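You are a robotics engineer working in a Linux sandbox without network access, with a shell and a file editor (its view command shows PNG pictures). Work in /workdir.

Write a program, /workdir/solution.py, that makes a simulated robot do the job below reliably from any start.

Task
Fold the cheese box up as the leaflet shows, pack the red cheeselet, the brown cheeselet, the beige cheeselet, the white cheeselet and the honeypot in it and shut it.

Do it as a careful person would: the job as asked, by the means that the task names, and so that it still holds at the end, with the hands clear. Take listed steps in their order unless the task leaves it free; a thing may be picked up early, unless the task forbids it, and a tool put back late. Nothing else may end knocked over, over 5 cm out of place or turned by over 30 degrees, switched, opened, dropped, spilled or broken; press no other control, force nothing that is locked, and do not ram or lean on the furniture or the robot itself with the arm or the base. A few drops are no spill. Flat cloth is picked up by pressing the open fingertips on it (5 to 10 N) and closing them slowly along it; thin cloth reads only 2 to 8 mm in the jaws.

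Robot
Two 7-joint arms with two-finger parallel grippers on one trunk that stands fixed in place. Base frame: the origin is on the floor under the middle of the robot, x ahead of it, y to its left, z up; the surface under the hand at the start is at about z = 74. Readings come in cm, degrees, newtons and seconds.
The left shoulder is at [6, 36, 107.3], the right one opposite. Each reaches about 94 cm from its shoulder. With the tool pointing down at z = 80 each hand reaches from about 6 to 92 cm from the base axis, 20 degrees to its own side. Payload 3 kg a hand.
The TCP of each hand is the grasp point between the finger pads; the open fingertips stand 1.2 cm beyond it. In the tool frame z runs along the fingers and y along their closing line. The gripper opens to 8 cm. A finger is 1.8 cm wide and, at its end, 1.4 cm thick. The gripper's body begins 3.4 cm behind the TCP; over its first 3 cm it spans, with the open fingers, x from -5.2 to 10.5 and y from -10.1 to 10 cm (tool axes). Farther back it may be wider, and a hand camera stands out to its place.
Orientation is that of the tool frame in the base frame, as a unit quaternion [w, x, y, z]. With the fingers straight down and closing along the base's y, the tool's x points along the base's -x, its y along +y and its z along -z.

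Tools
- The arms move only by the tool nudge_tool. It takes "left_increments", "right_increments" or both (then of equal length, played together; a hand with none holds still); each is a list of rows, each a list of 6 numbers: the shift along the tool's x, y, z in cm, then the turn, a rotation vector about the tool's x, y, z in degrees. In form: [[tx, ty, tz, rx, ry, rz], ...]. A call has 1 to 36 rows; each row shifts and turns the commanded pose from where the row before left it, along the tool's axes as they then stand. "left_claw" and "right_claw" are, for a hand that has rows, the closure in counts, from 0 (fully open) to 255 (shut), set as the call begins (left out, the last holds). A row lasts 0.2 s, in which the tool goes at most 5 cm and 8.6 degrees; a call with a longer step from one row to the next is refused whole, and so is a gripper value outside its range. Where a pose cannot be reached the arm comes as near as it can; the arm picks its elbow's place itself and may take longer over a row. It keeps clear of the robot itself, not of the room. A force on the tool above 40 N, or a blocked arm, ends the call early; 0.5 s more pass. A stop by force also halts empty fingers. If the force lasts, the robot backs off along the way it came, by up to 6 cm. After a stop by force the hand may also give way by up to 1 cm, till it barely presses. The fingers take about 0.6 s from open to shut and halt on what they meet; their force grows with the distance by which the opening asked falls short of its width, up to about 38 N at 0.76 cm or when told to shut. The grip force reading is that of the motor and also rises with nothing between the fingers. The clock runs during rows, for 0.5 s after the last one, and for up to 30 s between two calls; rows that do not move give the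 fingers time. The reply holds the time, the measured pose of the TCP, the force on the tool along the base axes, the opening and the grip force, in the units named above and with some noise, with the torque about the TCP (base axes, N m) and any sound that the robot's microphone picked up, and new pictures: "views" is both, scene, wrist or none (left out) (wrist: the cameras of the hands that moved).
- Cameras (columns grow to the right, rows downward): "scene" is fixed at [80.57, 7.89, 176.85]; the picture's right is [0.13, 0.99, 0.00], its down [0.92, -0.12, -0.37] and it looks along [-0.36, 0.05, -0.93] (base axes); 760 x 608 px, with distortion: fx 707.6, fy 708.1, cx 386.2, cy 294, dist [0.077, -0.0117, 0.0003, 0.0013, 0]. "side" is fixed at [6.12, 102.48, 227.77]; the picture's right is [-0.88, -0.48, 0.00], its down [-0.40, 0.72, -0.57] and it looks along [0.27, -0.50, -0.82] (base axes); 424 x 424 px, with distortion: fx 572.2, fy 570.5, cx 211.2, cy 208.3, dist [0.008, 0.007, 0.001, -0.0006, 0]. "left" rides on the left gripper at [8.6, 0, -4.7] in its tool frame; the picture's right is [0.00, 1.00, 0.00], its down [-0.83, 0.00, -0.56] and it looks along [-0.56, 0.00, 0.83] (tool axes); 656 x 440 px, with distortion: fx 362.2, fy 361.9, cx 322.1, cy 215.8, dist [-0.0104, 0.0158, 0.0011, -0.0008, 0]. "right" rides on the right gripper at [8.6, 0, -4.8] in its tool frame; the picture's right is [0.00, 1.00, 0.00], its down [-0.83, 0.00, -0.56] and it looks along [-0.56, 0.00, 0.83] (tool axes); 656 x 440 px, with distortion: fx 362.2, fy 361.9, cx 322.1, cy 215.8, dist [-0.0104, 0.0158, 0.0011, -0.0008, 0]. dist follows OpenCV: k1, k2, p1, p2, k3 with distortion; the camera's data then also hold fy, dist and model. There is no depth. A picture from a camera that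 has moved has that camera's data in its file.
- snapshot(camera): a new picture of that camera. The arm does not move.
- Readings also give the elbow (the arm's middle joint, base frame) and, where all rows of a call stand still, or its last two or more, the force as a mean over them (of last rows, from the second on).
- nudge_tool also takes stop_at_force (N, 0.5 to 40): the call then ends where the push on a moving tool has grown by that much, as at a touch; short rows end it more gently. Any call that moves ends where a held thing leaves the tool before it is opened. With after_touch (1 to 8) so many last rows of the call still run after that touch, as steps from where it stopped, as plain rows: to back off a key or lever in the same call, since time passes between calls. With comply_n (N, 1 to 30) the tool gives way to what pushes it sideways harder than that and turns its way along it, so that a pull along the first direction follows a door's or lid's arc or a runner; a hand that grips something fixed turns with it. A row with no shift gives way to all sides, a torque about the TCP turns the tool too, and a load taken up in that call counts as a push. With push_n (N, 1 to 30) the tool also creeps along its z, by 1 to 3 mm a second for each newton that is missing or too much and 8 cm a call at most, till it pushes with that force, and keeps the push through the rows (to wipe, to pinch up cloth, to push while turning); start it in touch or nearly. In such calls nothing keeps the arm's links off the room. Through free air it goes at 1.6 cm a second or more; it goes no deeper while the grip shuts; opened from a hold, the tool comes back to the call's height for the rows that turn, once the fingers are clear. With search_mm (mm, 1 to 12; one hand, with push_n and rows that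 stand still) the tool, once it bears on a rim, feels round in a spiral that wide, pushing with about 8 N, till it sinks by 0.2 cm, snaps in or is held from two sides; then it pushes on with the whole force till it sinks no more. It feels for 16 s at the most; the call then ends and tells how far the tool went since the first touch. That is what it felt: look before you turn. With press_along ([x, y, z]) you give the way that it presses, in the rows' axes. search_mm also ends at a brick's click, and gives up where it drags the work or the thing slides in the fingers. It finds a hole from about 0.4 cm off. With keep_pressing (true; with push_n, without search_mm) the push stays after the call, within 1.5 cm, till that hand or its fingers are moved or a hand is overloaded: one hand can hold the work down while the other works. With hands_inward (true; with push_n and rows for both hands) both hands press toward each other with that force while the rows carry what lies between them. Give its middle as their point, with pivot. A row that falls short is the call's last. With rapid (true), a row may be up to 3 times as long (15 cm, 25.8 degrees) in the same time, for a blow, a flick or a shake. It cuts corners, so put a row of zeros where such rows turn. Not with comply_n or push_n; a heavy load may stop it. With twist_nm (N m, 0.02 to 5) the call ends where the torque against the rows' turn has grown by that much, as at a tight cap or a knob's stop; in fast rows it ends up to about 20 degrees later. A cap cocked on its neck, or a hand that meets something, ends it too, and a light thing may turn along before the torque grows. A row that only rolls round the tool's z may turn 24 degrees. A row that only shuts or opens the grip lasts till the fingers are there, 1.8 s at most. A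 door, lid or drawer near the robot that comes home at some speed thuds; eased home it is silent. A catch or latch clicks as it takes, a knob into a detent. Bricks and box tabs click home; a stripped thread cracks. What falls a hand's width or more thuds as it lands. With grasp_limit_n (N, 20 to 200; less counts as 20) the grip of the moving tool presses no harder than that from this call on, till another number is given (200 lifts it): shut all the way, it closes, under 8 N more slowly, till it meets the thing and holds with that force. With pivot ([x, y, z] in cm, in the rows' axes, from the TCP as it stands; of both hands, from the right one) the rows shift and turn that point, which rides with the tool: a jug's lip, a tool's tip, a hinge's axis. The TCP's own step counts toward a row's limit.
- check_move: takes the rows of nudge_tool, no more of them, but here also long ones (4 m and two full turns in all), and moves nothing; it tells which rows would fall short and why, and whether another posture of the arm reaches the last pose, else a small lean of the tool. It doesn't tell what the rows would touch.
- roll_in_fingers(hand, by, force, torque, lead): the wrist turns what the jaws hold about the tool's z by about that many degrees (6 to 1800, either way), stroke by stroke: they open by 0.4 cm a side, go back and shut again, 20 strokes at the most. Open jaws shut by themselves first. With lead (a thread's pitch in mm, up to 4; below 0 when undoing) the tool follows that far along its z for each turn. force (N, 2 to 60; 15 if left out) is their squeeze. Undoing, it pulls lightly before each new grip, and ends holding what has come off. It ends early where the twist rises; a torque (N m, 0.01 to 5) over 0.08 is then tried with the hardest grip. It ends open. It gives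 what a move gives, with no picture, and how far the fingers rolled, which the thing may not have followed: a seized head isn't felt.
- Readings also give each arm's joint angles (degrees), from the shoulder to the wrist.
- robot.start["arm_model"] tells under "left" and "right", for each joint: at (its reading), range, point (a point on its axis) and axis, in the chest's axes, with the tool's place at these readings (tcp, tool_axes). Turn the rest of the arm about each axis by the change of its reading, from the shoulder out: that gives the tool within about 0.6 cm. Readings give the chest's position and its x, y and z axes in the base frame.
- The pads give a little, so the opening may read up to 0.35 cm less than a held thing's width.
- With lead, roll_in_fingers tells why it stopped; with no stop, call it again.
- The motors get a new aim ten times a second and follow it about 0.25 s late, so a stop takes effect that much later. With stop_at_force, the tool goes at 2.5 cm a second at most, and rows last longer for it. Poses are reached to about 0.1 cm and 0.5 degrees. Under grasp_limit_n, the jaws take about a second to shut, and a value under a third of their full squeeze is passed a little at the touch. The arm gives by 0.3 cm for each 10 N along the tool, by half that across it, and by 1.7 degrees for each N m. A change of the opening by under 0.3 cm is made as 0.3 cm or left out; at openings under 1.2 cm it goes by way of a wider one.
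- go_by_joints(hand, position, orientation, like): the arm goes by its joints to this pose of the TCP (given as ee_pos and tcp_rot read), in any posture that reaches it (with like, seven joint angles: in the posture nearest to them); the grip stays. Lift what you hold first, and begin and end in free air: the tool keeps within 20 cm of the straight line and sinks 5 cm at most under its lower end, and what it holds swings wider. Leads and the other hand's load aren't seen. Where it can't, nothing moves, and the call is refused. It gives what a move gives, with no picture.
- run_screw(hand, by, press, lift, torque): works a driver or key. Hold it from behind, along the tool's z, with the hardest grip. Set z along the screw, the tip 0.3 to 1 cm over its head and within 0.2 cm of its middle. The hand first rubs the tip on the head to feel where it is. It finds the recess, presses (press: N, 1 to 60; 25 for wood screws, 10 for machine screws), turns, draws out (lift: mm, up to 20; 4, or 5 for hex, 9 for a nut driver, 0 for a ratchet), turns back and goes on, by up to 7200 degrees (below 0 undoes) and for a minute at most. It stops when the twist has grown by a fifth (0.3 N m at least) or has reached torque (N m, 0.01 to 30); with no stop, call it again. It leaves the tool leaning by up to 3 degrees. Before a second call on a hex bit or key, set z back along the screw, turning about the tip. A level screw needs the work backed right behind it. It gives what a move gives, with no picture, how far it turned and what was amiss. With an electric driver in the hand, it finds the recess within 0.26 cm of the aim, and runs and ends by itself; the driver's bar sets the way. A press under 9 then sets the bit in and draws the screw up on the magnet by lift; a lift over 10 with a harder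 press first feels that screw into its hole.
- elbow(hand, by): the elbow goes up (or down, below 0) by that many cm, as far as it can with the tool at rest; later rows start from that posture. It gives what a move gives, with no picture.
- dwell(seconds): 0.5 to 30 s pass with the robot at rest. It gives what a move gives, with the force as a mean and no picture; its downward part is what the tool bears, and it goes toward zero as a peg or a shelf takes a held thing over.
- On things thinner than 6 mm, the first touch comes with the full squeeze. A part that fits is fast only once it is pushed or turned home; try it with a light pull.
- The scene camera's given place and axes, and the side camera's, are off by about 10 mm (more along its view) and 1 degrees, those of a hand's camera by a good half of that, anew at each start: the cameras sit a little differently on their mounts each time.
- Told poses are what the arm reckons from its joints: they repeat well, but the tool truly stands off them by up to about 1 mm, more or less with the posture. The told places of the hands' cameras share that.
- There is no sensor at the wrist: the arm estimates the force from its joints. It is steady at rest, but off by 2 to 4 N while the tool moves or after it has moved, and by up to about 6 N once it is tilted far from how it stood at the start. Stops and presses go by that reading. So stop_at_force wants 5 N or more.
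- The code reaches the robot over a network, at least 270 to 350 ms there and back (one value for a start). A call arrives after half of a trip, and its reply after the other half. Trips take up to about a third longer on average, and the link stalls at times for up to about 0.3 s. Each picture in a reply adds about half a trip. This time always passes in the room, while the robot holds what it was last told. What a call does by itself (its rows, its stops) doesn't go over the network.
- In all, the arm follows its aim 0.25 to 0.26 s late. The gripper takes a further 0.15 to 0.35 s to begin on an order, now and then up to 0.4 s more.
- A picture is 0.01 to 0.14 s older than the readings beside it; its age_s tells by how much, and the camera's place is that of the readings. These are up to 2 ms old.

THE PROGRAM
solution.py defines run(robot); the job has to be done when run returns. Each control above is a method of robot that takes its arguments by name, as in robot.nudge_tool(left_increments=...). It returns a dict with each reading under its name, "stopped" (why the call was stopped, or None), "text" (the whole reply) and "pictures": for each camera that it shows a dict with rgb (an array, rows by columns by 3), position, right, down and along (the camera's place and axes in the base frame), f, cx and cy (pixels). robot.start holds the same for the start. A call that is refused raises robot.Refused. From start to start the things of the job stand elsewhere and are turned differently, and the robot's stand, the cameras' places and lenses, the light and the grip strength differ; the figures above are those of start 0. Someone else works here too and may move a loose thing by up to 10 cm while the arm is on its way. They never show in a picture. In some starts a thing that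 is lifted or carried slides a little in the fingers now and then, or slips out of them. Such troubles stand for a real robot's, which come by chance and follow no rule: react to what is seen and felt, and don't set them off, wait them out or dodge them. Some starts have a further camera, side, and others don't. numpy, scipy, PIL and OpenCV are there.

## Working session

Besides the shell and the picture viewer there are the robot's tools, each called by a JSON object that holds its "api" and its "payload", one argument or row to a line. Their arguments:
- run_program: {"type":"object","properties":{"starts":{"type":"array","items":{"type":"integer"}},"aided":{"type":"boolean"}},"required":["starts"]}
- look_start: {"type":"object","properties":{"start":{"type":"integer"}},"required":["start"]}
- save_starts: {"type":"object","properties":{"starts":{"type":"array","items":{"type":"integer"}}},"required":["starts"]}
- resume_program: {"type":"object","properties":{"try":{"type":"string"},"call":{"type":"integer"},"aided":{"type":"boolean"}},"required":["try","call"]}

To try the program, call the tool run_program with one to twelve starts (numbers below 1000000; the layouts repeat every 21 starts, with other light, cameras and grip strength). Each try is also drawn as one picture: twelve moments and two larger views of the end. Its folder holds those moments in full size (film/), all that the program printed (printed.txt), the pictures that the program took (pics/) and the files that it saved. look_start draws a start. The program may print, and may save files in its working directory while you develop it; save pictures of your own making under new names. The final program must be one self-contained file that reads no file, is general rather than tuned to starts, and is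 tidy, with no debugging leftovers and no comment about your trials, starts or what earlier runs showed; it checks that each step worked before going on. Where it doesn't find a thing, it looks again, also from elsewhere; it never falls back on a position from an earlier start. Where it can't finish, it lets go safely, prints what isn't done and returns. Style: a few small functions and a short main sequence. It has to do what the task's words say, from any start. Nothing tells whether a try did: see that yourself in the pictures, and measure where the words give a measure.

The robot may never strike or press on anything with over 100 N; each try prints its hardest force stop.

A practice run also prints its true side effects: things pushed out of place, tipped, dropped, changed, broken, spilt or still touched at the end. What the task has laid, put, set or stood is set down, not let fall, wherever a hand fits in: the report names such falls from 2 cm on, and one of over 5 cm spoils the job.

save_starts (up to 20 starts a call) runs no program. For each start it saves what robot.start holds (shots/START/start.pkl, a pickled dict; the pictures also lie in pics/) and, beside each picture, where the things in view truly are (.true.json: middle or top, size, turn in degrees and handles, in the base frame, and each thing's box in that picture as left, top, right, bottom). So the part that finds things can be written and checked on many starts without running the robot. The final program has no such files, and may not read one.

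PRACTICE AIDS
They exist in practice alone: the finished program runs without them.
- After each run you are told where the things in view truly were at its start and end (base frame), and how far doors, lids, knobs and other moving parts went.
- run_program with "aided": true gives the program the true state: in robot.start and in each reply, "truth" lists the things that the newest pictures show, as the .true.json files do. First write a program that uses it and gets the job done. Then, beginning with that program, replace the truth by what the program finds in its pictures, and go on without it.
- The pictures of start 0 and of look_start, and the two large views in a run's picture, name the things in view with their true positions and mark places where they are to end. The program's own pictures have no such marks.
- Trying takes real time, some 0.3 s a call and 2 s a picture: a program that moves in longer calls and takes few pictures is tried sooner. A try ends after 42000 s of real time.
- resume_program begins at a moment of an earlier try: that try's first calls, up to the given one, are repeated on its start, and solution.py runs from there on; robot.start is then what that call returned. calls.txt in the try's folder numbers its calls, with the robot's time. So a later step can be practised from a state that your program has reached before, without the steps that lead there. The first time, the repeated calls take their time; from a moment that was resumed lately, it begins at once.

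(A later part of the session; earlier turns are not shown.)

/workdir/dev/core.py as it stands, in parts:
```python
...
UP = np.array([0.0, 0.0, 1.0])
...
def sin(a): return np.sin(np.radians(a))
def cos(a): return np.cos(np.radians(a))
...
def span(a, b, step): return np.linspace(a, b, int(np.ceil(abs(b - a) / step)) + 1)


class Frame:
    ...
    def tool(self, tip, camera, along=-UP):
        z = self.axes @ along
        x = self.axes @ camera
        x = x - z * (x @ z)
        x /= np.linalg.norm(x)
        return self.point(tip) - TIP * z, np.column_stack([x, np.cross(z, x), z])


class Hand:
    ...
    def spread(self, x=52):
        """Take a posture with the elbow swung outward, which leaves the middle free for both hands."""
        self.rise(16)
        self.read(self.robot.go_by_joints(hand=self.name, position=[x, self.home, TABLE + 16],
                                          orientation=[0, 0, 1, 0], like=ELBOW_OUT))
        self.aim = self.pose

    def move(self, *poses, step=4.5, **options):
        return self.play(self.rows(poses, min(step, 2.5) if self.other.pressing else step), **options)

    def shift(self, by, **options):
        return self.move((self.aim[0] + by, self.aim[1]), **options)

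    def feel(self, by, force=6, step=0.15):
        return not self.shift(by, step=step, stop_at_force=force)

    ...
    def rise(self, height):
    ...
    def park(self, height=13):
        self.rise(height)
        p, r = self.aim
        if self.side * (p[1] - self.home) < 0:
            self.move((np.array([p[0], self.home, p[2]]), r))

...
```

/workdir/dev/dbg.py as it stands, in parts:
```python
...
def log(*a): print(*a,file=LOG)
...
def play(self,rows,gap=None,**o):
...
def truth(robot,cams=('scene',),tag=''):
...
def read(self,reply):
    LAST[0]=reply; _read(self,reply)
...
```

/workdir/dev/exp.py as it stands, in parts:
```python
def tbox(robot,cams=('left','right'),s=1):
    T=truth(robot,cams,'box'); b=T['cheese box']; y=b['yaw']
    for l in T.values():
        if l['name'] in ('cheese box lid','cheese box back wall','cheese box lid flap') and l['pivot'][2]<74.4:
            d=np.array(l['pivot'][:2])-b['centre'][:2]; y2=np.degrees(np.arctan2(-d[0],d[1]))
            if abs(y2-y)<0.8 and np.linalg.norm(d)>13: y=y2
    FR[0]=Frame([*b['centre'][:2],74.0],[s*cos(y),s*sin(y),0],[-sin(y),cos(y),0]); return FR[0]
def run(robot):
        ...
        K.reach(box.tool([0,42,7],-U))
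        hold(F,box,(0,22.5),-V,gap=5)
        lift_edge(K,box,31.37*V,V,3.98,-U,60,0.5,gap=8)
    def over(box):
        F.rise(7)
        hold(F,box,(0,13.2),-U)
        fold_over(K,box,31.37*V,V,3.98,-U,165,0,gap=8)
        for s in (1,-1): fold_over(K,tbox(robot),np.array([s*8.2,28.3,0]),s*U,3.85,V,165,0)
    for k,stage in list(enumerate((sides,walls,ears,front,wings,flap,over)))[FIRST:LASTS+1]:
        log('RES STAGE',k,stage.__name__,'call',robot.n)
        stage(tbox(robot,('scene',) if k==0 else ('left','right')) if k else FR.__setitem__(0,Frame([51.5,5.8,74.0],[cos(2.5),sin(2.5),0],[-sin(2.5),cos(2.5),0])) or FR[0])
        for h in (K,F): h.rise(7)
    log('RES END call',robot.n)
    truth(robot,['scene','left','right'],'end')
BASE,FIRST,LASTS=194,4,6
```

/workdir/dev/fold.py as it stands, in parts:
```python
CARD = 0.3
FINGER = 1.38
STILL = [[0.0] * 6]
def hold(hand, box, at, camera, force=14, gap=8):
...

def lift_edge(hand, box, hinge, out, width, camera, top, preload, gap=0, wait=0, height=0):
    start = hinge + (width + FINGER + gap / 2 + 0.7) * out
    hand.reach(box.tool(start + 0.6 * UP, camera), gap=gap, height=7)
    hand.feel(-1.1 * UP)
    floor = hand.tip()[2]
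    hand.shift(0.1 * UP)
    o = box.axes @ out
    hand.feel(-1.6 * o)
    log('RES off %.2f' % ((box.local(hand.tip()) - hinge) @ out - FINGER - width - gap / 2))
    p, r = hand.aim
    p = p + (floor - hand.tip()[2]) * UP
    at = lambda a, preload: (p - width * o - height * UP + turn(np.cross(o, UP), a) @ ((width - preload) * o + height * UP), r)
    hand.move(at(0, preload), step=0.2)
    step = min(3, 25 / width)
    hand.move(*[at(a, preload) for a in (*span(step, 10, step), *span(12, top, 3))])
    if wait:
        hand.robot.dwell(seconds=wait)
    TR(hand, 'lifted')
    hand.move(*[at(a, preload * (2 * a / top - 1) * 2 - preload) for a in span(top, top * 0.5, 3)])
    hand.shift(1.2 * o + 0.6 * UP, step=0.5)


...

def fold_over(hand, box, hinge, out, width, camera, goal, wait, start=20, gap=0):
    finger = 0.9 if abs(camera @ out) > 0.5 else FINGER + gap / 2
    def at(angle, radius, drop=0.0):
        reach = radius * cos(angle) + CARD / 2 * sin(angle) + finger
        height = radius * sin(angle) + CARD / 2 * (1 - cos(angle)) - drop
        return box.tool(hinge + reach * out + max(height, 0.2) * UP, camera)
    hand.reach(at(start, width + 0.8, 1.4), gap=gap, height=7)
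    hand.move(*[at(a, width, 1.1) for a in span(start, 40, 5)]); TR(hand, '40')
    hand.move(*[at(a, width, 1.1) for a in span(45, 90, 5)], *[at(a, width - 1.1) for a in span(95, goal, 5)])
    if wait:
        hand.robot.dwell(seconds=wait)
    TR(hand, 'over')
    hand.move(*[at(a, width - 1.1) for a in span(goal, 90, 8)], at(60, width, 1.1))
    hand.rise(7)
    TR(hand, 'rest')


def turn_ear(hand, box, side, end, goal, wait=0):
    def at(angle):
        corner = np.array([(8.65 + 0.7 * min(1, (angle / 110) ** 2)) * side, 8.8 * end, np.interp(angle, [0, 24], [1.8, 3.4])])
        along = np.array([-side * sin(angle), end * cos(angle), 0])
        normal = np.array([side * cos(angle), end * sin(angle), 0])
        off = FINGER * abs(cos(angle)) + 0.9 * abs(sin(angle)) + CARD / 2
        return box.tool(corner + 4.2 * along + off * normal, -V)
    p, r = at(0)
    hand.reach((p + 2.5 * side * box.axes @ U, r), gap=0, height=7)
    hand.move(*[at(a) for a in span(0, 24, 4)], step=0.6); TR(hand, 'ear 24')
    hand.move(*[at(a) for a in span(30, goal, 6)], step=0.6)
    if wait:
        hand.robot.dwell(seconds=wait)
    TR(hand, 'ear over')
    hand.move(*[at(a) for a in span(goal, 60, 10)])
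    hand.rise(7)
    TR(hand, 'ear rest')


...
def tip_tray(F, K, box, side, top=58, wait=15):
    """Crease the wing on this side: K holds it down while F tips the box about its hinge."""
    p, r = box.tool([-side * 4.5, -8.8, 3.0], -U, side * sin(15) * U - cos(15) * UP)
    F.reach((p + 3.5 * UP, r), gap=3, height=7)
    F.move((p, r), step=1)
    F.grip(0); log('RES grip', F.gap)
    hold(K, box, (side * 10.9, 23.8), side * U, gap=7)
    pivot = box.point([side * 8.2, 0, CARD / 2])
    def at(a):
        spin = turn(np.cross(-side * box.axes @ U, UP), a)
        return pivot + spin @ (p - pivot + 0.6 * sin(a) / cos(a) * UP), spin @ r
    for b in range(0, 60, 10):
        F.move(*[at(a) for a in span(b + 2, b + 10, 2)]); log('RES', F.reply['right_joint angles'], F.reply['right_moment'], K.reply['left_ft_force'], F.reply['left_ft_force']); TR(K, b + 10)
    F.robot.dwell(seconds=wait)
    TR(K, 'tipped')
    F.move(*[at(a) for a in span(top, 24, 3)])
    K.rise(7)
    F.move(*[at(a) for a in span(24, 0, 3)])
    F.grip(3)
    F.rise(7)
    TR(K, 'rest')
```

```bash
cd /workdir; python3 - <<'E'
s=open('/workdir/dev/fold.py').read()
s=s.replace("""    for b in range(0, 60, 10):
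        F.move(*[at(a) for a in span(b + 2, b + 10, 2)]); log('RES', F.reply['right_joint angles'], F.reply['right_moment'], K.reply['left_ft_force'], F.reply['left_ft_force']); TR(K, b + 10)
""","    F.move(*[at(a) for a in span(0, top, 1.7)])\n")
a=s.index('def fold_over'); b=s.index('def turn_ear')
s=s[:a]+'''def fold_over(hand, box, hinge, out, width, camera, goal, wait, start=22, gap=0):
    finger = 0.9 if abs(camera @ out) > 0.5 else FINGER + gap / 2
    lap = min(width * sin(start) - 0.15, 1.6)
    def at(angle, lead=0.0):
        radius = width - 1.1 * (angle > 90)
        drop = np.interp(angle, [60, 90], [lap, 1.1]) * (angle <= 90)
        reach = radius * cos(angle) + CARD / 2 * sin(angle) + finger - lead
        height = radius * sin(angle) + CARD / 2 * (1 - cos(angle)) - drop
        return box.tool(hinge + reach * out + max(height, 0.15) * UP, camera)
    hand.reach(at(start, -1.0), gap=gap, height=7)
    hand.move(at(start, 0.45), *[at(a, 0.45) for a in span(start, 50, 4)], step=0.4); TR(hand, '50')
    hand.move(*[at(a, np.interp(a, [60, 130], [0.45, 0])) for a in span(55, goal, 5)])
    if wait:
        hand.robot.dwell(seconds=wait)
    TR(hand, 'over')
    hand.move(*[at(a) for a in span(goal, 90, 8)], at(60))
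    hand.rise(7)
    TR(hand, 'rest')


'''+s[b:]
open('/workdir/dev/fold.py','w').write(s)
s=open('/workdir/dev/exp.py').read()
s=s.replace("3.98,-U,165,0,gap=8","3.98,-U,175,15,gap=8,start=25").replace("3.85,V,165,0)","3.85,V,170,5)")
s=s.replace("BASE,FIRST,LASTS=194,4,6","BASE,FIRST,LASTS=292,6,6")
open('/workdir/dev/exp.py','w').write(s)
E
dev/mk
```

```text
(no output)
```

{"api": "resume_program", "payload": {
  "try": "050_start15",
  "call": 292,
  "aided": true
}}

```text
start 15: the program ran to its end; ended at 789 s after 46 calls; force stops 0; side effects: none; picture: runs/051_start15/film.png
truly, at the start (base frame, cm): cheese box middle [51.5, 5.8, 74.1], turned 3.0 degrees; red cheeselet middle [44.6, 47.6, 75.2], turned 106.0 degrees; cheese box inside top [51.5, 6.0, 74.3], turned 3.0 degrees; brown cheeselet middle [63.6, 48.2, 75.2], turned 24.0 degrees; beige cheeselet middle [75.3, 31.6, 75.2], turned 150.0 degrees; white cheeselet middle [60.9, -23.9, 75.2], turned -144.0 degrees; honeypot middle [79.2, -22.6, 75.5], turned 165.0 degrees; cheese box wall top middle [52.1, -8.6, 74.1], turned to -0.0 degrees (shut 90.0, open 0.0); cheese box front wall middle [52.0, -5.8, 74.1], turned to -0.0 degrees (shut 90.0, open 0.0); cheese box inner wall middle [52.2, -11.3, 74.1], turned to 0.0 degrees (shut 90.0, open 0.0); cheese box left front ear middle [40.9, -6.4, 74.1], turned to -0.0 degrees (shut 90.0, open 0.0); cheese box left lid wing middle [40.4, 28.4, 74.1], turned to 0.0 degrees (shut 90.0, open 0.0); cheese box left side middle [40.4, 5.3, 74.1], turned to 0.0 degrees (shut 90.0, open 0.0); cheese box right front ear middle [63.1, -5.4, 74.1], turned to -0.0 degrees (shut 90.0, open 0.0); cheese box lid middle [50.5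, 28.5, 74.1], turned to 0.0 degrees (shut 90.0, open 0.0); cheese box lid flap middle [50.0, 39.1, 74.1], turned to 0.0 degrees (shut 90.0, open 0.0)
truly, at the end (base frame, cm): cheese box middle [53.2, 5.0, 74.2], turned 4.0 degrees; red cheeselet middle [44.6, 47.6, 75.2], turned 106.0 degrees; cheese box inside top [53.2, 5.2, 74.3], turned 4.0 degrees; brown cheeselet middle [63.6, 48.2, 75.2], turned 24.0 degrees; beige cheeselet middle [75.3, 31.6, 75.2], turned 150.0 degrees; white cheeselet middle [60.9, -23.9, 75.2], turned -144.0 degrees; honeypot middle [79.2, -22.6, 75.5], turned 165.0 degrees; cheese box back wall middle [52.3, 16.6, 74.2], turned to -0.0 degrees (shut 90.0, open 0.0); cheese box left back ear middle [46.5, 13.8, 76.6], turned to 80.6 degrees (shut 90.0, open 0.0); cheese box right back ear middle [58.5, 15.0, 76.6], turned to 75.4 degrees (shut 90.0, open 0.0); cheese box left lid wing middle [41.3, 27.2, 74.3], turned to 3.6 degrees (shut 90.0, open 0.0); cheese box lid middle [51.4, 27.7, 74.1], turned to 0.0 degrees (shut 90.0, open 0.0); cheese box right lid wing middle [59.5, 28.7, 76.1], turned to 91.6 degrees (shut 90.0, open 0.0); cheese box lid flap middle [50.8, 35.9, 76.1], turned to 102.9 degrees (shut 90.0, open 0.0); cheese box left side middle [44.5, 4.4, 76.6], turned to 88.9 degrees (shut 90.0, open 0.0); cheese box right side middle [61.9, 5.7, 76.6], turned to 88.9 degrees (shut 90.0, open 0.0)
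truly, parts that move: cheese box wall top turns from 90 (shut) to 0 (open) degrees: -0 at the start, -0 to 85.6 on the way, 83.2 at the end; cheese box front wall turns from 90 (shut) to 0 (open) degrees: -0 at the start, -0 to 89.7 on the way, 89.5 at the end; cheese box inner wall turns from 90 (shut) to 0 (open) degrees: 0 at the start, 0 to 97.1 on the way, 95.9 at the end; cheese box left front ear turns from 90 (shut) to 0 (open) degrees: -0 at the start, -0 to 89.6 on the way, 89.6 at the end; cheese box left lid wing turns from 90 (shut) to 0 (open) degrees: 0 at the start, 0 to 3.6 on the way, 3.6 at the end; cheese box left side turns from 90 (shut) to 0 (open) degrees: 0 at the start, 0 to 89 on the way, 88.9 at the end; cheese box right front ear turns from 90 (shut) to 0 (open) degrees: -0 at the start, -0 to 89.6 on the way, 89.6 at the end; cheese box lid turns from 90 (shut) to 0 (open) degrees: 0 at the start, 0 to 5.1 on the way, 0 at the end
```

```bash
cd /workdir; dev/e2 | sed -E 's/ (LBE|RBE)=[0-9.]+//g'
```

```text
RES STAGE 6 over call 292
box [53.2, 5.3] 5.0 0 FLAP=25.5 RLW=23.4 | 
50 [53.2, 5.2] 5.0 0 FLAP=51.9 RLW=23.4 | L -0.0 39.2 1.6 F 1 6 2
over [53.2, 5.2] 5.0 0 FLAP=170.9 RLW=23.4 | L -0.0 33.9 0.7 F 1 5 3
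rest [53.2, 5.2] 5.0 0 FLAP=102.9 RLW=23.4 | L -0.1 38.9 7.0 F 1 -0 0
box [53.2, 5.2] 5.0 0 FLAP=102.9 RLW=23.4 | 
50 [53.2, 5.3] 6.0 0 FLAP=102.9 RLW=52.2 | L 11.8 28.4 1.8 F 5 1 0
over [53.4, 5.3] 7.0 0 FLAP=102.9 RLW=155.7 | L 6.9 28.3 1.1 F -3 0 9
rest [53.4, 5.3] 7.0 0 FLAP=102.9 RLW=91.6 | L 11.6 28.3 7.0 F -0 0 1
box [53.4, 5.3] 7.0 0 FLAP=102.9 RLW=91.6 | 
50 [53.3, 5.0] 4.0 0 LLW=3.6 FLAP=102.9 RLW=91.6 | L -11.8 28.3 1.7 F 0 -0 0
over [53.3, 5.1] 4.0 0 LLW=3.6 FLAP=102.9 RLW=91.6 | L -6.9 28.3 0.8 F 0 0 1
rest [53.3, 5.1] 4.0 0 LLW=3.6 FLAP=102.9 RLW=91.6 | L -11.8 28.4 7.0 F 1 1 1
RES END call 335
end [53.2, 5.0] 4.0 0 LLW=3.6 FLAP=102.9 RLW=91.6 | R 0.1 13.1 7.0 F -0 0 1
RES CLEARANCE 0.5 left [ 0.   38.87  3.24]
RES CLEARANCE 0.5 left [ 6.9  28.3   2.03]
```

```bash
cd /workdir; ls pics | head; ls -t runs/*/pics/*.png | wc -l; grep -l -i leaflet runs/*/solution.py | head; ls dev/*.png; python3 -c "
from PIL import Image
for f in ('dev/a.png','dev/b.png'): print(Image.open(f).size)"; ls runs
```

```text
774
dev/a.png
dev/b.png
dev/m0.png
dev/m12.png
dev/m18.png
dev/m6.png
(1564, 978)
(1564, 652)
002_start18
003_start18
004_start15
005_start15
006_start15
007_start15
009_start15
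010_start15
011_start15
012_start15
013_start15
014_start15
015_start15
016_start15
017_start15
018_start15
019_start15
020_start15
021_start15
022_start15
023_start15
024_start15
025_start15
026_start15
027_start15
028_start15
029_start15
030_start15
031_start15
032_start15
033_start15
034_start15
035_start15
036_start15
037_start15
038_start15
039_start15
040_start15
041_start15
042_start15
043_start15
044_start15
045_start15
046_start15
047_start15
048_start15
049_start15
050_start15
051_start15
```

```bash
cd /workdir; ls runs/002_start18/pics runs/003_start18/pics runs/004_start15/pics | head -50; python3 - <<'E'
from PIL import Image
im=Image.open('start0/pics/000_scene.png'); print(im.size)
E
```

```text
runs/002_start18/pics:
000_left.json
000_left.png
000_right.json
000_right.png
000_scene.json
000_scene.png
000_side.json
000_side.png
002_right.json
002_right.png
003_right.json
003_right.png
005_right.json
005_right.png
006_right.json
006_right.png
007_right.json
007_right.png
009_right.json
009_right.png
010_right.json
010_right.png
013_right.json
013_right.png

runs/003_start18/pics:
000_left.json
000_left.png
000_right.json
000_right.png
000_scene.json
000_scene.png
000_side.json
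000_side.png
003_right.json
003_right.png
005_right.json
005_right.png
006_right.json
006_right.png
007_right.json
007_right.png
009_right.json
009_right.png
012_right.json
012_right.png
013_right.json
013_right.png
014_right.json
(760, 608)
```

```bash
cd /workdir; python3 - <<'E'
from PIL import Image
import glob
fs=sorted(glob.glob('runs/002_start18/pics/*right.png'))[1:]+sorted(glob.glob('runs/003_start18/pics/*right.png'))[1:]
W=4; n=len(fs); H=(n+W-1)//W
m=Image.new('RGB',(328*W,220*H))
for i,f in enumerate(fs): m.paste(Image.open(f).resize((328,220)),(328*(i%W),220*(i//W)))
m.save('dev/a.png'); print(list(enumerate(fs)))
E
```

```text
[(0, 'runs/002_start18/pics/002_right.png'), (1, 'runs/002_start18/pics/003_right.png'), (2, 'runs/002_start18/pics/005_right.png'), (3, 'runs/002_start18/pics/006_right.png'), (4, 'runs/002_start18/pics/007_right.png'), (5, 'runs/002_start18/pics/009_right.png'), (6, 'runs/002_start18/pics/010_right.png'), (7, 'runs/002_start18/pics/013_right.png'), (8, 'runs/003_start18/pics/003_right.png'), (9, 'runs/003_start18/pics/005_right.png'), (10, 'runs/003_start18/pics/006_right.png'), (11, 'runs/003_start18/pics/007_right.png'), (12, 'runs/003_start18/pics/009_right.png'), (13, 'runs/003_start18/pics/012_right.png'), (14, 'runs/003_start18/pics/013_right.png'), (15, 'runs/003_start18/pics/014_right.png'), (16, 'runs/003_start18/pics/016_right.png'), (17, 'runs/003_start18/pics/017_right.png'), (18, 'runs/003_start18/pics/019_right.png'), (19, 'runs/003_start18/pics/020_right.png'), (20, 'runs/003_start18/pics/021_right.png')]
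```

View /workdir/dev/a.png

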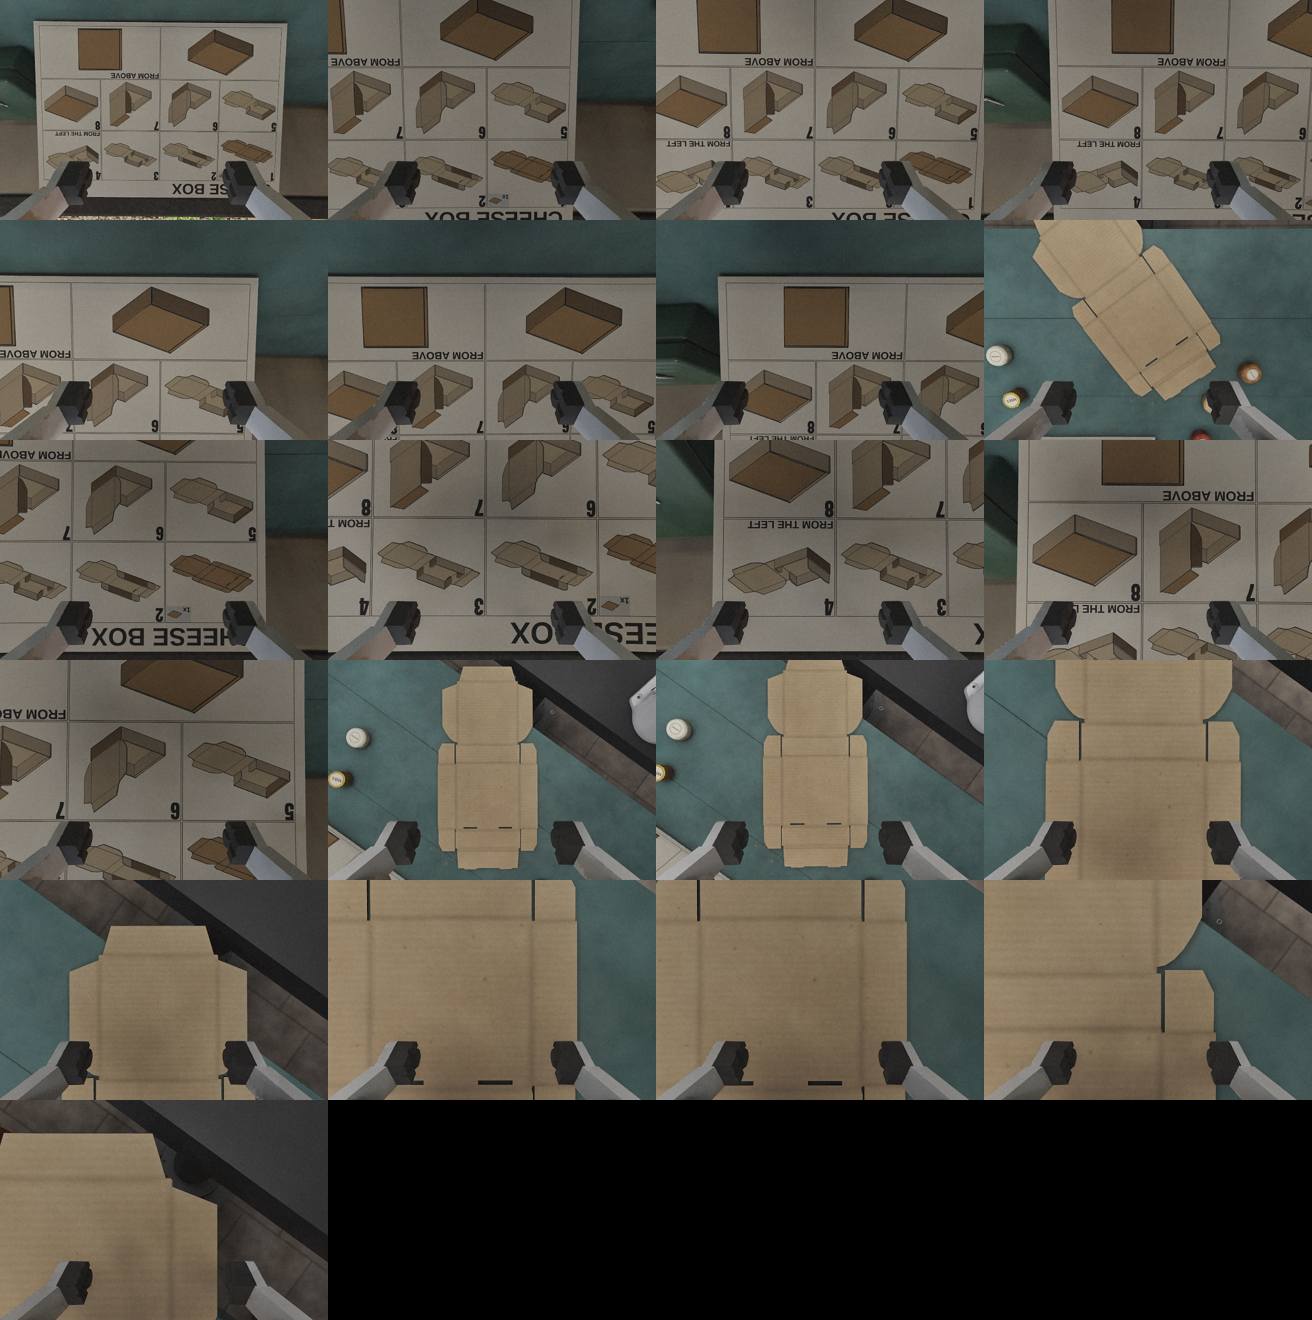

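```bash
cd /workdir; cat >> dev/fold.py <<'E'


def lid_end(wall, lid):
    return np.array([0, 9.15 + 4.91 * cos(wall) + 17.31 * cos(wall + lid), 0.15 + 4.91 * sin(wall) + 17.31 * sin(wall + lid)])


def press_wall(F, box, lean=35, force=16):
    along = sin(lean) * V - cos(lean) * UP
    tip = np.array([0, -8.8, 5.3]) - 0.9 * (cos(lean) * V + sin(lean) * UP) * -1
    F.reach(box.tool(tip + 1.2 * UP, -V, along), gap=6, height=9)
    F.feel(-2 * UP)
    F.shift(-0.03 * force * UP, step=0.15)
    F.pressing = True


def raise_lid(F, K, box):
    press_wall(F, box)
    lift_edge(K, box, 9.15 * V, V, 22.37, V, 50, 0.2, back=False)
    def at(angle, lap):
        wall = min(angle, 88)
        end = lid_end(wall, (angle - wall) * 1.28)
        return box.tool(end + (0.9 + CARD / 2) * V - lap * UP, V)
    K.move(*[at(a, np.interp(a, [50, 70], [0.3, 2])) for a in span(53, 95, 3)]); TR(F, 'up')
    K.robot.dwell(seconds=20)
    K.move(*[at(a, 2) for a in span(95, 35, 4)])
    K.shift(2 * box.axes @ V)
    K.rise(24); TR(F, 'rest')


def shut_lid(F, K, box, rest=50):
    def at(wall, lid):
        a = wall + lid
        end = lid_end(wall, lid)
        d, n = cos(a) * V + sin(a) * UP, sin(a) * V - cos(a) * UP
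        if a <= 90:
            return box.tool(end + (0.9 + CARD / 2) * V - 2.5 * UP, V)
        return box.tool(end - 2.5 * d + CARD / 2 * n + 0.9 * V * min(1, (180 - a) / 10), V)
    way = lambda a: at(np.interp(a, [0, 80, 100], [0, 80, 90]), a - np.interp(a, [0, 80, 100], [0, 80, 90]))
    K.reach(way(rest - 12), height=24)
    for a0, a1 in ((rest - 12, 90), (93, 105), (108, 115), (118, 125), (128, 135)):
        K.move(*[way(a) for a in span(a0, a1, 3)]); TR(F, a1); K.robot.snapshot(camera='scene')
    F.aim, F.pressing = F.pose, False
    F.shift(1.0 * UP, step=0.5)
    F.shift(box.axes @ (-12 * V + 2 * UP))
    for a0, a1 in ((138, 150), (152, 160), (162, 166), (168, 172), (174, 180)):
        K.move(*[way(a) for a in span(a0, a1, 2)], stop_at_force=20); TR(F, a1); K.robot.snapshot(camera='scene')
    K.robot.dwell(seconds=5)
    K.shift(3 * UP, step=0.5); TR(F, 'let go')
    K.robot.dwell(seconds=10); TR(F, 'later')
E
python3 - <<'E'
s=open('/workdir/dev/fold.py').read()
s=s.replace("gap=0, wait=0, height=0):\n    start = hinge + (width + FINGER + gap / 2 + 0.7) * out","gap=0, wait=0, height=0, back=True):\n    finger = 0.9 if abs(camera @ out) > 0.5 else FINGER + gap / 2\n    start = hinge + (width + finger + 0.7) * out")
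s=s.replace("@ out - FINGER - width - gap / 2))","@ out - finger - width))")
s=s.replace("    TR(hand, 'lifted')\n","    TR(hand, 'lifted')\n    if not back:\n        return\n")
open('/workdir/dev/fold.py','w').write(s)
s=open('/workdir/dev/exp.py').read()
s=s.replace("    for k,stage in list(enumerate((sides,walls,ears,front,wings,flap,over)))","""    def redo(box):
        K.park(); F.park(); K.spread(); F.spread()
        tip_tray(F,K,tbox(robot),-1)
        K.park(7)
        hold(F,tbox(robot),(0,13.2),-U)
        fold_over(K,tbox(robot),np.array([-8.2,28.3,0]),-U,3.85,V,165,3)
    def back(box):
        K.park(); F.park(); K.spread(); F.spread()
        raise_lid(F,K,tbox(robot))
        log('RES call',robot.n)
        shut_lid(F,K,tbox(robot))
    for k,stage in list(enumerate((sides,walls,ears,front,wings,flap,over,redo,back)))""")
s=s.replace("BASE,FIRST,LASTS=292,6,6","BASE,FIRST,LASTS=335,7,8")
open('/workdir/dev/exp.py','w').write(s)
E
dev/mk
```

```text
(no output)
```

{"api": "resume_program", "payload": {
  "try": "051_start15",
  "call": 335,
  "aided": true
}}

```text
start 15: the program ran to its end; ended at 1040 s after 123 calls; force stops 0; side effects: none; picture: runs/052_start15/film.png
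truly, at the start (base frame, cm): cheese box middle [51.5, 5.8, 74.1], turned 3.0 degrees; red cheeselet middle [44.6, 47.6, 75.2], turned 106.0 degrees; cheese box inside top [51.5, 6.0, 74.3], turned 3.0 degrees; brown cheeselet middle [63.6, 48.2, 75.2], turned 24.0 degrees; beige cheeselet middle [75.3, 31.6, 75.2], turned 150.0 degrees; white cheeselet middle [60.9, -23.9, 75.2], turned -144.0 degrees; honeypot middle [79.2, -22.6, 75.5], turned 165.0 degrees; cheese box wall top middle [52.1, -8.6, 74.1], turned to -0.0 degrees (shut 90.0, open 0.0); cheese box front wall middle [52.0, -5.8, 74.1], turned to -0.0 degrees (shut 90.0, open 0.0); cheese box inner wall middle [52.2, -11.3, 74.1], turned to 0.0 degrees (shut 90.0, open 0.0); cheese box left front ear middle [40.9, -6.4, 74.1], turned to -0.0 degrees (shut 90.0, open 0.0); cheese box left lid wing middle [40.4, 28.4, 74.1], turned to 0.0 degrees (shut 90.0, open 0.0); cheese box left side middle [40.4, 5.3, 74.1], turned to 0.0 degrees (shut 90.0, open 0.0); cheese box right front ear middle [63.1, -5.4, 74.1], turned to -0.0 degrees (shut 90.0, open 0.0); cheese box lid middle [50.5, 28.5, 74.1], turned to 0.0 degrees (shut 90.0, open 0.0); cheese box lid flap middle [50.0, 39.1, 74.1], turned to 0.0 degrees (shut 90.0, open 0.0)
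truly, at the end (base frame, cm): cheese box middle [53.0, 3.9, 74.2], turned 3.0 degrees; cheese box inside top [53.0, 4.0, 74.3], turned 3.0 degrees; brown cheeselet middle [63.6, 48.2, 75.2], turned 24.0 degrees; beige cheeselet middle [75.3, 31.6, 75.2], turned 150.0 degrees; white cheeselet middle [60.9, -23.9, 75.2], turned -144.0 degrees; honeypot middle [79.2, -22.6, 75.5], turned 165.0 degrees; cheese box wall top middle [53.5, -5.0, 79.1], turned to 82.5 degrees (shut 90.0, open 0.0); cheese box inner wall middle [53.5, -4.6, 76.7], turned to 96.6 degrees (shut 90.0, open 0.0); cheese box front wall middle [53.5, -5.3, 76.6], turned to 89.5 degrees (shut 90.0, open 0.0); cheese box left front ear middle [47.8, -5.3, 76.7], turned to 89.6 degrees (shut 90.0, open 0.0); cheese box right front ear middle [59.3, -4.6, 76.7], turned to 89.6 degrees (shut 90.0, open 0.0); cheese box left side middle [44.3, 3.3, 76.6], turned to 88.9 degrees (shut 90.0, open 0.0); cheese box right side middle [61.7, 4.4, 76.6], turned to 88.9 degrees (shut 90.0, open 0.0); cheese box left back ear middle [46.5, 12.8, 76.7], turned to 80.6 degrees (shut 90.0, open 0.0); cheese box right back ear middle [58.5, 13.7, 76.6], turned to 75.3 degrees (shut 90.0, open 0.0); cheese box back wall middle [52.3, 15.5, 74.2], turned to -0.0 degrees (shut 90.0, open 0.0)
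truly, parts that move: cheese box wall top turns from 90 (shut) to 0 (open) degrees: -0 at the start, -0 to 83.2 on the way, 82.5 at the end; cheese box front wall turns from 90 (shut) to 0 (open) degrees: -0 at the start, -0 to 89.7 on the way, 89.5 at the end; cheese box inner wall turns from 90 (shut) to 0 (open) degrees: 0 at the start, 0 to 97.9 on the way, 96.6 at the end; cheese box left front ear turns from 90 (shut) to 0 (open) degrees: -0 at the start, -0 to 89.6 on the way, 89.6 at the end; cheese box left lid wing turns from 90 (shut) to 0 (open) degrees: 0 at the start, 0 to 155.8 on the way, 90.4 at the end; cheese box left side turns from 90 (shut) to 0 (open) degrees: 0 at the start, 0 to 89 on the way, 88.9 at the end; cheese box right front ear turns from 90 (shut) to 0 (open) degrees: -0 at the start, -0 to 89.6 on the way, 89.6 at the end; cheese box lid turns from 90 (shut) to 0 (open) degrees: 0 at the start, 0 to 3.4 on the way, 0 at the end
```

```bash
cd /workdir; dev/e2
```

```text
RES STAGE 7 redo call 335
box [53.2, 5.0] 4.0 0 LBE=80.6 LLW=3.6 FLAP=102.9 RBE=75.4 RLW=91.6 | 
box [53.2, 5.0] 4.0 0 LLW=3.6 FLAP=102.9 RLW=91.6 | R -4.1 -34.8 16.2 F -0 1 0
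RES grip 0.95
tipped [48.6, 4.6, 81.5] 3.0 56 BW=-3.4 LBE=80.6 LLW=53.2 LID=3.4 FLAP=103.5 | R -4.7 -8.8 13.0 F 1 -0 -2
rest [53.1, 5.1] 4.0 0 LBE=80.6 LLW=22.2 FLAP=102.8 | R 4.4 -8.8 7.2 F -0 1 1
box [53.1, 5.1] 4.0 0 LBE=80.6 FLAP=102.8 RBE=75.3 | L -8.9 45.8 7.0 F -1 -0 1
box [53.1, 5.1] 4.0 0 LBE=80.6 LLW=22.2 FLAP=102.8 RBE=75.3 RLW=91.6 | R -0.0 13.3 0.3 F -0 1 14
50 [53.0, 5.0] 3.0 0 LBE=80.6 LLW=49.4 FLAP=102.8 RBE=75.3 RLW=91.6 | L -11.8 28.2 1.8 F -5 1 3
over [53.0, 5.0] 3.0 0 LBE=80.6 LLW=155.8 FLAP=102.8 RBE=75.3 RLW=91.6 | L -6.7 28.2 1.3 F 1 1 6
rest [53.0, 5.1] 3.0 0 LBE=80.6 LLW=90.4 FLAP=102.8 RBE=75.3 RLW=91.6 | L -11.6 28.3 7.0 F 0 0 1
RES STAGE 8 back call 386
box [52.9, 5.0] 3.0 0 LBE=80.6 LLW=90.4 FLAP=102.8 RBE=75.3 RLW=91.6 | R -0.2 13.2 7.0 F -1 0 -1
box [52.9, 5.0] 3.0 0 LLW=90.4 FLAP=102.8 RLW=91.6 | R -2.7 -34.9 15.9 F -1 1 -1
RES off -1.00
lifted [53.0, 3.9] 3.0 0 LLW=90.4 FLAP=102.8 | L -0.1 23.3 16.8 F 1 1 -1
up [53.0, 3.9] 3.0 0 LBE=80.6 RBE=75.3 | L -0.1 8.2 20.2 F 0 1 1
rest [53.0, 3.9] 3.0 0 LBE=80.6 RBE=75.3 | L 0.1 30.3 24.0 F 0 -0 -0
RES call 415
box [53.0, 3.9] 3.0 0 LBE=80.6 RBE=75.3 | 
90 [53.0, 3.9] 3.0 0 LBE=80.6 RBE=75.3 | L -0.0 10.6 19.8 F 2 1 0
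105 [53.0, 3.9] 3.0 0 LBE=80.6 RBE=75.3 | L 0.0 6.2 19.4 F 0 0 1
115 [53.0, 3.9] 3.0 0 LBE=80.6 RBE=75.3 | L 0.0 3.9 18.5 F 0 1 1
125 [53.0, 3.9] 3.0 0 LBE=80.6 RBE=75.3 | L -0.0 1.6 17.2 F 1 0 0
135 [53.0, 3.9] 3.0 0 LBE=80.6 RBE=75.3 | L -0.0 -0.4 15.5 F 1 2 1
150 [53.0, 3.9] 3.0 0 LBE=80.6 RBE=75.3 | L -0.0 -2.8 12.5 F -0 1 0
160 [53.0, 3.9] 3.0 0 LBE=80.6 RBE=75.3 | L -0.0 -3.9 10.2 F 0 1 1
166 [53.0, 3.9] 3.0 0 LBE=80.6 RBE=75.3 | L -0.0 -4.4 8.7 F 0 1 -0
172 [53.0, 3.9] 3.0 0 LBE=80.6 RBE=75.3 | L -0.1 -4.9 7.2 F 0 -0 1
180 [53.0, 3.9] 3.0 0 LBE=80.6 RBE=75.3 | L -0.0 -5.7 5.1 F -1 -0 -1
let go [53.0, 3.9] 3.0 0 LBE=80.6 RBE=75.3 | L -0.1 -5.7 8.2 F 1 1 0
later [53.0, 3.9] 3.0 0 LBE=80.6 RBE=75.3 | 
RES END call 455
end [53.0, 3.9] 3.0 0 LBE=80.6 RBE=75.3 | 
RES CLEARANCE 0.8 left [-11.63  28.3    3.37]
RES CLEARANCE 0.8 left [-6.96 28.3   2.26]
```

```bash
cd /workdir; dev/cl 170 | sed -n '/STAGE 8/,/lifted/p' | grep -v TRUTH
```

```text
RES STAGE 8 back call 386
t903.0 L 2 tip [-11.95 28.13 12.95] F [0.72 -1.44 -0.2 ] g0.00 oF [-0.47 -1.18 0.2 ] 
t904.8 L 4 tip [-10.95 45.76 12.95] F [-0.44 1.03 -0.8 ] g0.00 oF [-0.16 -1.09 0.5 ] 
t906.1 R 2 tip [-0.19 13.23 12.97] F [-0.46 0.63 -0.6 ] g7.97 oF [-0.7 1.84 -0.3 ] 
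t909.2 R 11 tip [-2.67 -34.97 13. ] F [-0.22 -0.29 0. ] g7.97 oF [0.65 0.86 -1.1 ] 
t910.3 L 1 tip [-10.97 45.71 15.94] F [-0.42 -0.28 0.4 ] g0.00 oF [0.1 -0.01 0.2 ] 
t915.6 R 1 tip [-2.66 -34.93 15.91] F [-0.86 0.65 -1. ] g7.97 oF [0.92 0.35 0.8 ] 
t923.2 R 19 tip [-0.11 -7.98 6.97] F [0.26 0.99 0.8 ] g5.98 oF [0.75 0.86 0.6 ] 
t926.2 R 14 tip [-0.1 -8.04 5.73] F [1.56 -0.79 1.9 ] g5.96 oF [0.77 1.26 0.7 ] STOP 
t927.8 R 4 tip [-0.1 -8.03 5.72] F [-0.08 -1.5 13.1 ] g5.98 oF [0.88 1.35 0.6 ] 
t932.5 L 19 tip [-0.18 33.04 0.64] F [0.29 -0.22 0.4 ] g0.00 oF [0.14 -1.11 13.6 ] 
t935.1 L 8 tip [-0.2 33.13 -0.07] F [-0.92 1.35 1.5 ] g0.00 oF [1.06 0.94 3. ] STOP 
t936.1 L 1 tip [-0.19 33.09 0.04] F [-0.34 1.02 0.6 ] g0.00 oF [1.18 1.44 2.3 ] 
t939.2 L 11 tip [-0.09 31.42 0.05] F [0.27 1.29 0.8 ] g0.00 oF [0.68 1.46 1.1 ] 
RES off -1.00
t940.5 L 2 tip [-0.16 31.26 -0.08] F [0.88 1.45 1.8 ] g0.00 oF [0.79 1.56 1.1 ] 
t946.0 L 23 tip [-0.12 23.31 16.82] F [1.14 0.74 -0.7 ] g0.00 oF [-0.15 0.91 0.4 ] 
```

```bash
cd /workdir; python3 - <<'E'
s=open('/workdir/dev/fold.py').read()
s=s.replace("""    F.shift(-0.03 * force * UP, step=0.15)
""","""    F.play(STILL * 4, push_n=force, keep_pressing=True, press_along=(-UP @ F.aim[1]).tolist())
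""")
open('/workdir/dev/fold.py','w').write(s)
s=open('/workdir/dev/exp.py').read()
s=s.replace("BASE,FIRST,LASTS=335,7,8","BASE,FIRST,LASTS=386,8,8")
open('/workdir/dev/exp.py','w').write(s)
s=open('/workdir/dev/fold.py').read()
s=s.replace("TR(F, a1); K.robot.snapshot(camera='scene')","truth(K.robot, ('scene', 'right'), a1)").replace("TR(F, 'up')","truth(K.robot, ('scene', 'left'), 'up')").replace("K.rise(24); TR(F, 'rest')","K.rise(24); truth(K.robot, ('scene', 'left'), 'rest')").replace("TR(F, 'let go')","truth(K.robot, ('scene', 'left'), 'let go')").replace("TR(F, 'later')","truth(K.robot, ('scene', 'left'), 'later')")
open('/workdir/dev/fold.py','w').write(s)
E
dev/mk
```

```text
(no output)
```

{"api": "resume_program", "payload": {
  "try": "052_start15",
  "call": 386,
  "aided": true
}}

```text
start 15: the program ran to its end; ended at 1045 s after 77 calls; force stops 0; side effects: none; picture: runs/053_start15/film.png
truly, at the start (base frame, cm): cheese box middle [51.5, 5.8, 74.1], turned 3.0 degrees; red cheeselet middle [44.6, 47.6, 75.2], turned 106.0 degrees; cheese box inside top [51.5, 6.0, 74.3], turned 3.0 degrees; brown cheeselet middle [63.6, 48.2, 75.2], turned 24.0 degrees; beige cheeselet middle [75.3, 31.6, 75.2], turned 150.0 degrees; white cheeselet middle [60.9, -23.9, 75.2], turned -144.0 degrees; honeypot middle [79.2, -22.6, 75.5], turned 165.0 degrees; cheese box wall top middle [52.1, -8.6, 74.1], turned to -0.0 degrees (shut 90.0, open 0.0); cheese box front wall middle [52.0, -5.8, 74.1], turned to -0.0 degrees (shut 90.0, open 0.0); cheese box inner wall middle [52.2, -11.3, 74.1], turned to 0.0 degrees (shut 90.0, open 0.0); cheese box left front ear middle [40.9, -6.4, 74.1], turned to -0.0 degrees (shut 90.0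, open 0.0); cheese box left lid wing middle [40.4, 28.4, 74.1], turned to 0.0 degrees (shut 90.0, open 0.0); cheese box left side middle [40.4, 5.3, 74.1], turned to 0.0 degrees (shut 90.0, open 0.0); cheese box right front ear middle [63.1, -5.4, 74.1], turned to -0.0 degrees (shut 90.0, open 0.0); cheese box lid middle [50.5, 28.5, 74.1], turned to 0.0 degrees (shut 90.0, open 0.0); cheese box lid flap middle [50.0, 39.1, 74.1], turned to 0.0 degrees (shut 90.0, open 0.0)
truly, at the end (base frame, cm): cheese box middle [53.0, 5.0, 74.2], turned 3.0 degrees; cheese box inside top [53.0, 5.1, 74.3], turned 3.0 degrees; brown cheeselet middle [63.6, 48.2, 75.2], turned 24.0 degrees; beige cheeselet middle [75.3, 31.6, 75.2], turned 150.0 degrees; white cheeselet middle [60.9, -23.9, 75.2], turned -144.0 degrees; honeypot middle [79.2, -22.6, 75.5], turned 165.0 degrees; cheese box wall top middle [53.5, -3.9, 79.1], turned to 84.1 degrees (shut 90.0, open 0.0); cheese box inner wall middle [53.5, -3.5, 76.7], turned to 95.1 degrees (shut 90.0, open 0.0); cheese box front wall middle [53.5, -4.2, 76.6], turned to 89.4 degrees (shut 90.0, open 0.0); cheese box left front ear middle [47.7, -4.2, 76.7], turned to 89.6 degrees (shut 90.0, open 0.0); cheese box right front ear middle [59.2, -3.5, 76.7], turned to 89.6 degrees (shut 90.0, open 0.0); cheese box left side middle [44.3, 4.5, 76.6], turned to 89.0 degrees (shut 90.0, open 0.0); cheese box right side middle [61.6, 5.5, 76.6], turned to 89.0 degrees (shut 90.0, open 0.0); cheese box left back ear middle [46.4, 13.9, 76.6], turned to 80.5 degrees (shut 90.0, open 0.0); cheese box right back ear middle [58.4, 14.8, 76.6], turned to 75.3 degrees (shut 90.0, open 0.0); cheese box back wall middle [52.3, 16.6, 74.2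], turned to -0.0 degrees (shut 90.0, open 0.0)
truly, parts that move: cheese box wall top turns from 90 (shut) to 0 (open) degrees: -0 at the start, -0 to 84.1 on the way, 84.1 at the end; cheese box front wall turns from 90 (shut) to 0 (open) degrees: -0 at the start, -0 to 90.5 on the way, 89.4 at the end; cheese box inner wall turns from 90 (shut) to 0 (open) degrees: 0 at the start, 0 to 97.9 on the way, 95.1 at the end; cheese box left front ear turns from 90 (shut) to 0 (open) degrees: -0 at the start, -0 to 90.5 on the way, 89.6 at the end; cheese box left lid wing turns from 90 (shut) to 0 (open) degrees: 0 at the start, 0 to 155.8 on the way, 90.4 at the end; cheese box left side turns from 90 (shut) to 0 (open) degrees: 0 at the start, 0 to 89 on the way, 89 at the end; cheese box right front ear turns from 90 (shut) to 0 (open) degrees: -0 at the start, -0 to 90.5 on the way, 89.6 at the end; cheese box lid turns from 90 (shut) to 0 (open) degrees: 0 at the start, 0 to 3.4 on the way, 0 at the end
```

```bash
cd /workdir; dev/e2
```

```text
RES STAGE 8 back call 386
box [52.9, 5.0] 3.0 0 LBE=80.6 LLW=90.4 FLAP=102.8 RBE=75.3 RLW=91.6 | 
box [52.9, 5.0] 3.0 0 LLW=90.4 FLAP=102.8 RLW=91.6 | R -2.8 -34.9 16.0 F 0 0 0
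RES off -0.05
lifted [53.0, 4.9] 3.0 0 LLW=90.4 FLAP=102.7 | L -0.1 24.3 16.9 F 1 -0 0
up [53.0, 4.9] 3.0 0 LBE=80.5 RBE=75.3 | L -0.1 8.4 20.4 F -0 1 1
rest [53.0, 5.0] 3.0 0 LBE=80.5 FLAP=102.7 RBE=75.3 | L -0.1 30.5 24.1 F 0 -1 -1
RES call 418
box [53.0, 5.0] 3.0 0 LBE=80.5 FLAP=102.7 RBE=75.3 | 
90 [53.0, 5.0] 3.0 0 LBE=80.5 RBE=75.3 | L -0.1 10.8 20.0 F 1 1 2
105 [53.0, 5.0] 3.0 0 LBE=80.5 RBE=75.3 | L -0.0 6.5 19.6 F 1 1 2
115 [53.0, 5.0] 3.0 0 LBE=80.5 RBE=75.3 | L -0.1 4.0 18.7 F 1 -0 0
125 [53.0, 5.0] 3.0 0 LBE=80.5 RBE=75.3 | L -0.1 1.8 17.5 F 0 -0 1
135 [53.0, 5.0] 3.0 0 LBE=80.5 RBE=75.3 | L -0.1 -0.2 15.8 F 2 1 1
150 [53.0, 5.0] 3.0 0 LBE=80.5 RBE=75.3 | L -0.1 -2.6 12.7 F 0 -0 1
160 [53.0, 5.0] 3.0 0 LBE=80.5 RBE=75.3 | L 0.0 -3.8 10.4 F 0 -1 1
166 [53.0, 5.0] 3.0 0 LBE=80.5 RBE=75.3 | L -0.1 -4.3 9.0 F 2 0 1
172 [53.0, 5.0] 3.0 0 LBE=80.5 RBE=75.3 | L 0.0 -4.7 7.5 F -1 1 -1
180 [53.0, 5.0] 3.0 0 LBE=80.5 RBE=75.3 | L -0.0 -5.6 5.4 F 0 0 2
let go [53.0, 5.0] 3.0 0 LBE=80.5 RBE=75.3 | L -0.1 -5.6 8.4 F 0 0 -0
later [53.0, 5.0] 3.0 0 LBE=80.5 RBE=75.3 | 
RES END call 460
end [53.0, 5.0] 3.0 0 LBE=80.5 RBE=75.3 | 
```

```bash
cd /workdir; python3 - <<'E'
s=open('/workdir/dev/fold.py').read()
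s=s.replace("lift_edge(K, box, 9.15 * V, V, 22.37, V, 50, 0.2, back=False)","lift_edge(K, box, 9.15 * V, V, 22.37, -U, 50, 0.45, back=False)")
s=s.replace("return box.tool(end + (0.9 + CARD / 2) * V - lap * UP, V)","return box.tool(end + (FINGER + CARD / 2) * V - lap * UP, -U)")
open('/workdir/dev/fold.py','w').write(s)
E
dev/mk
```

```text
(no output)
```

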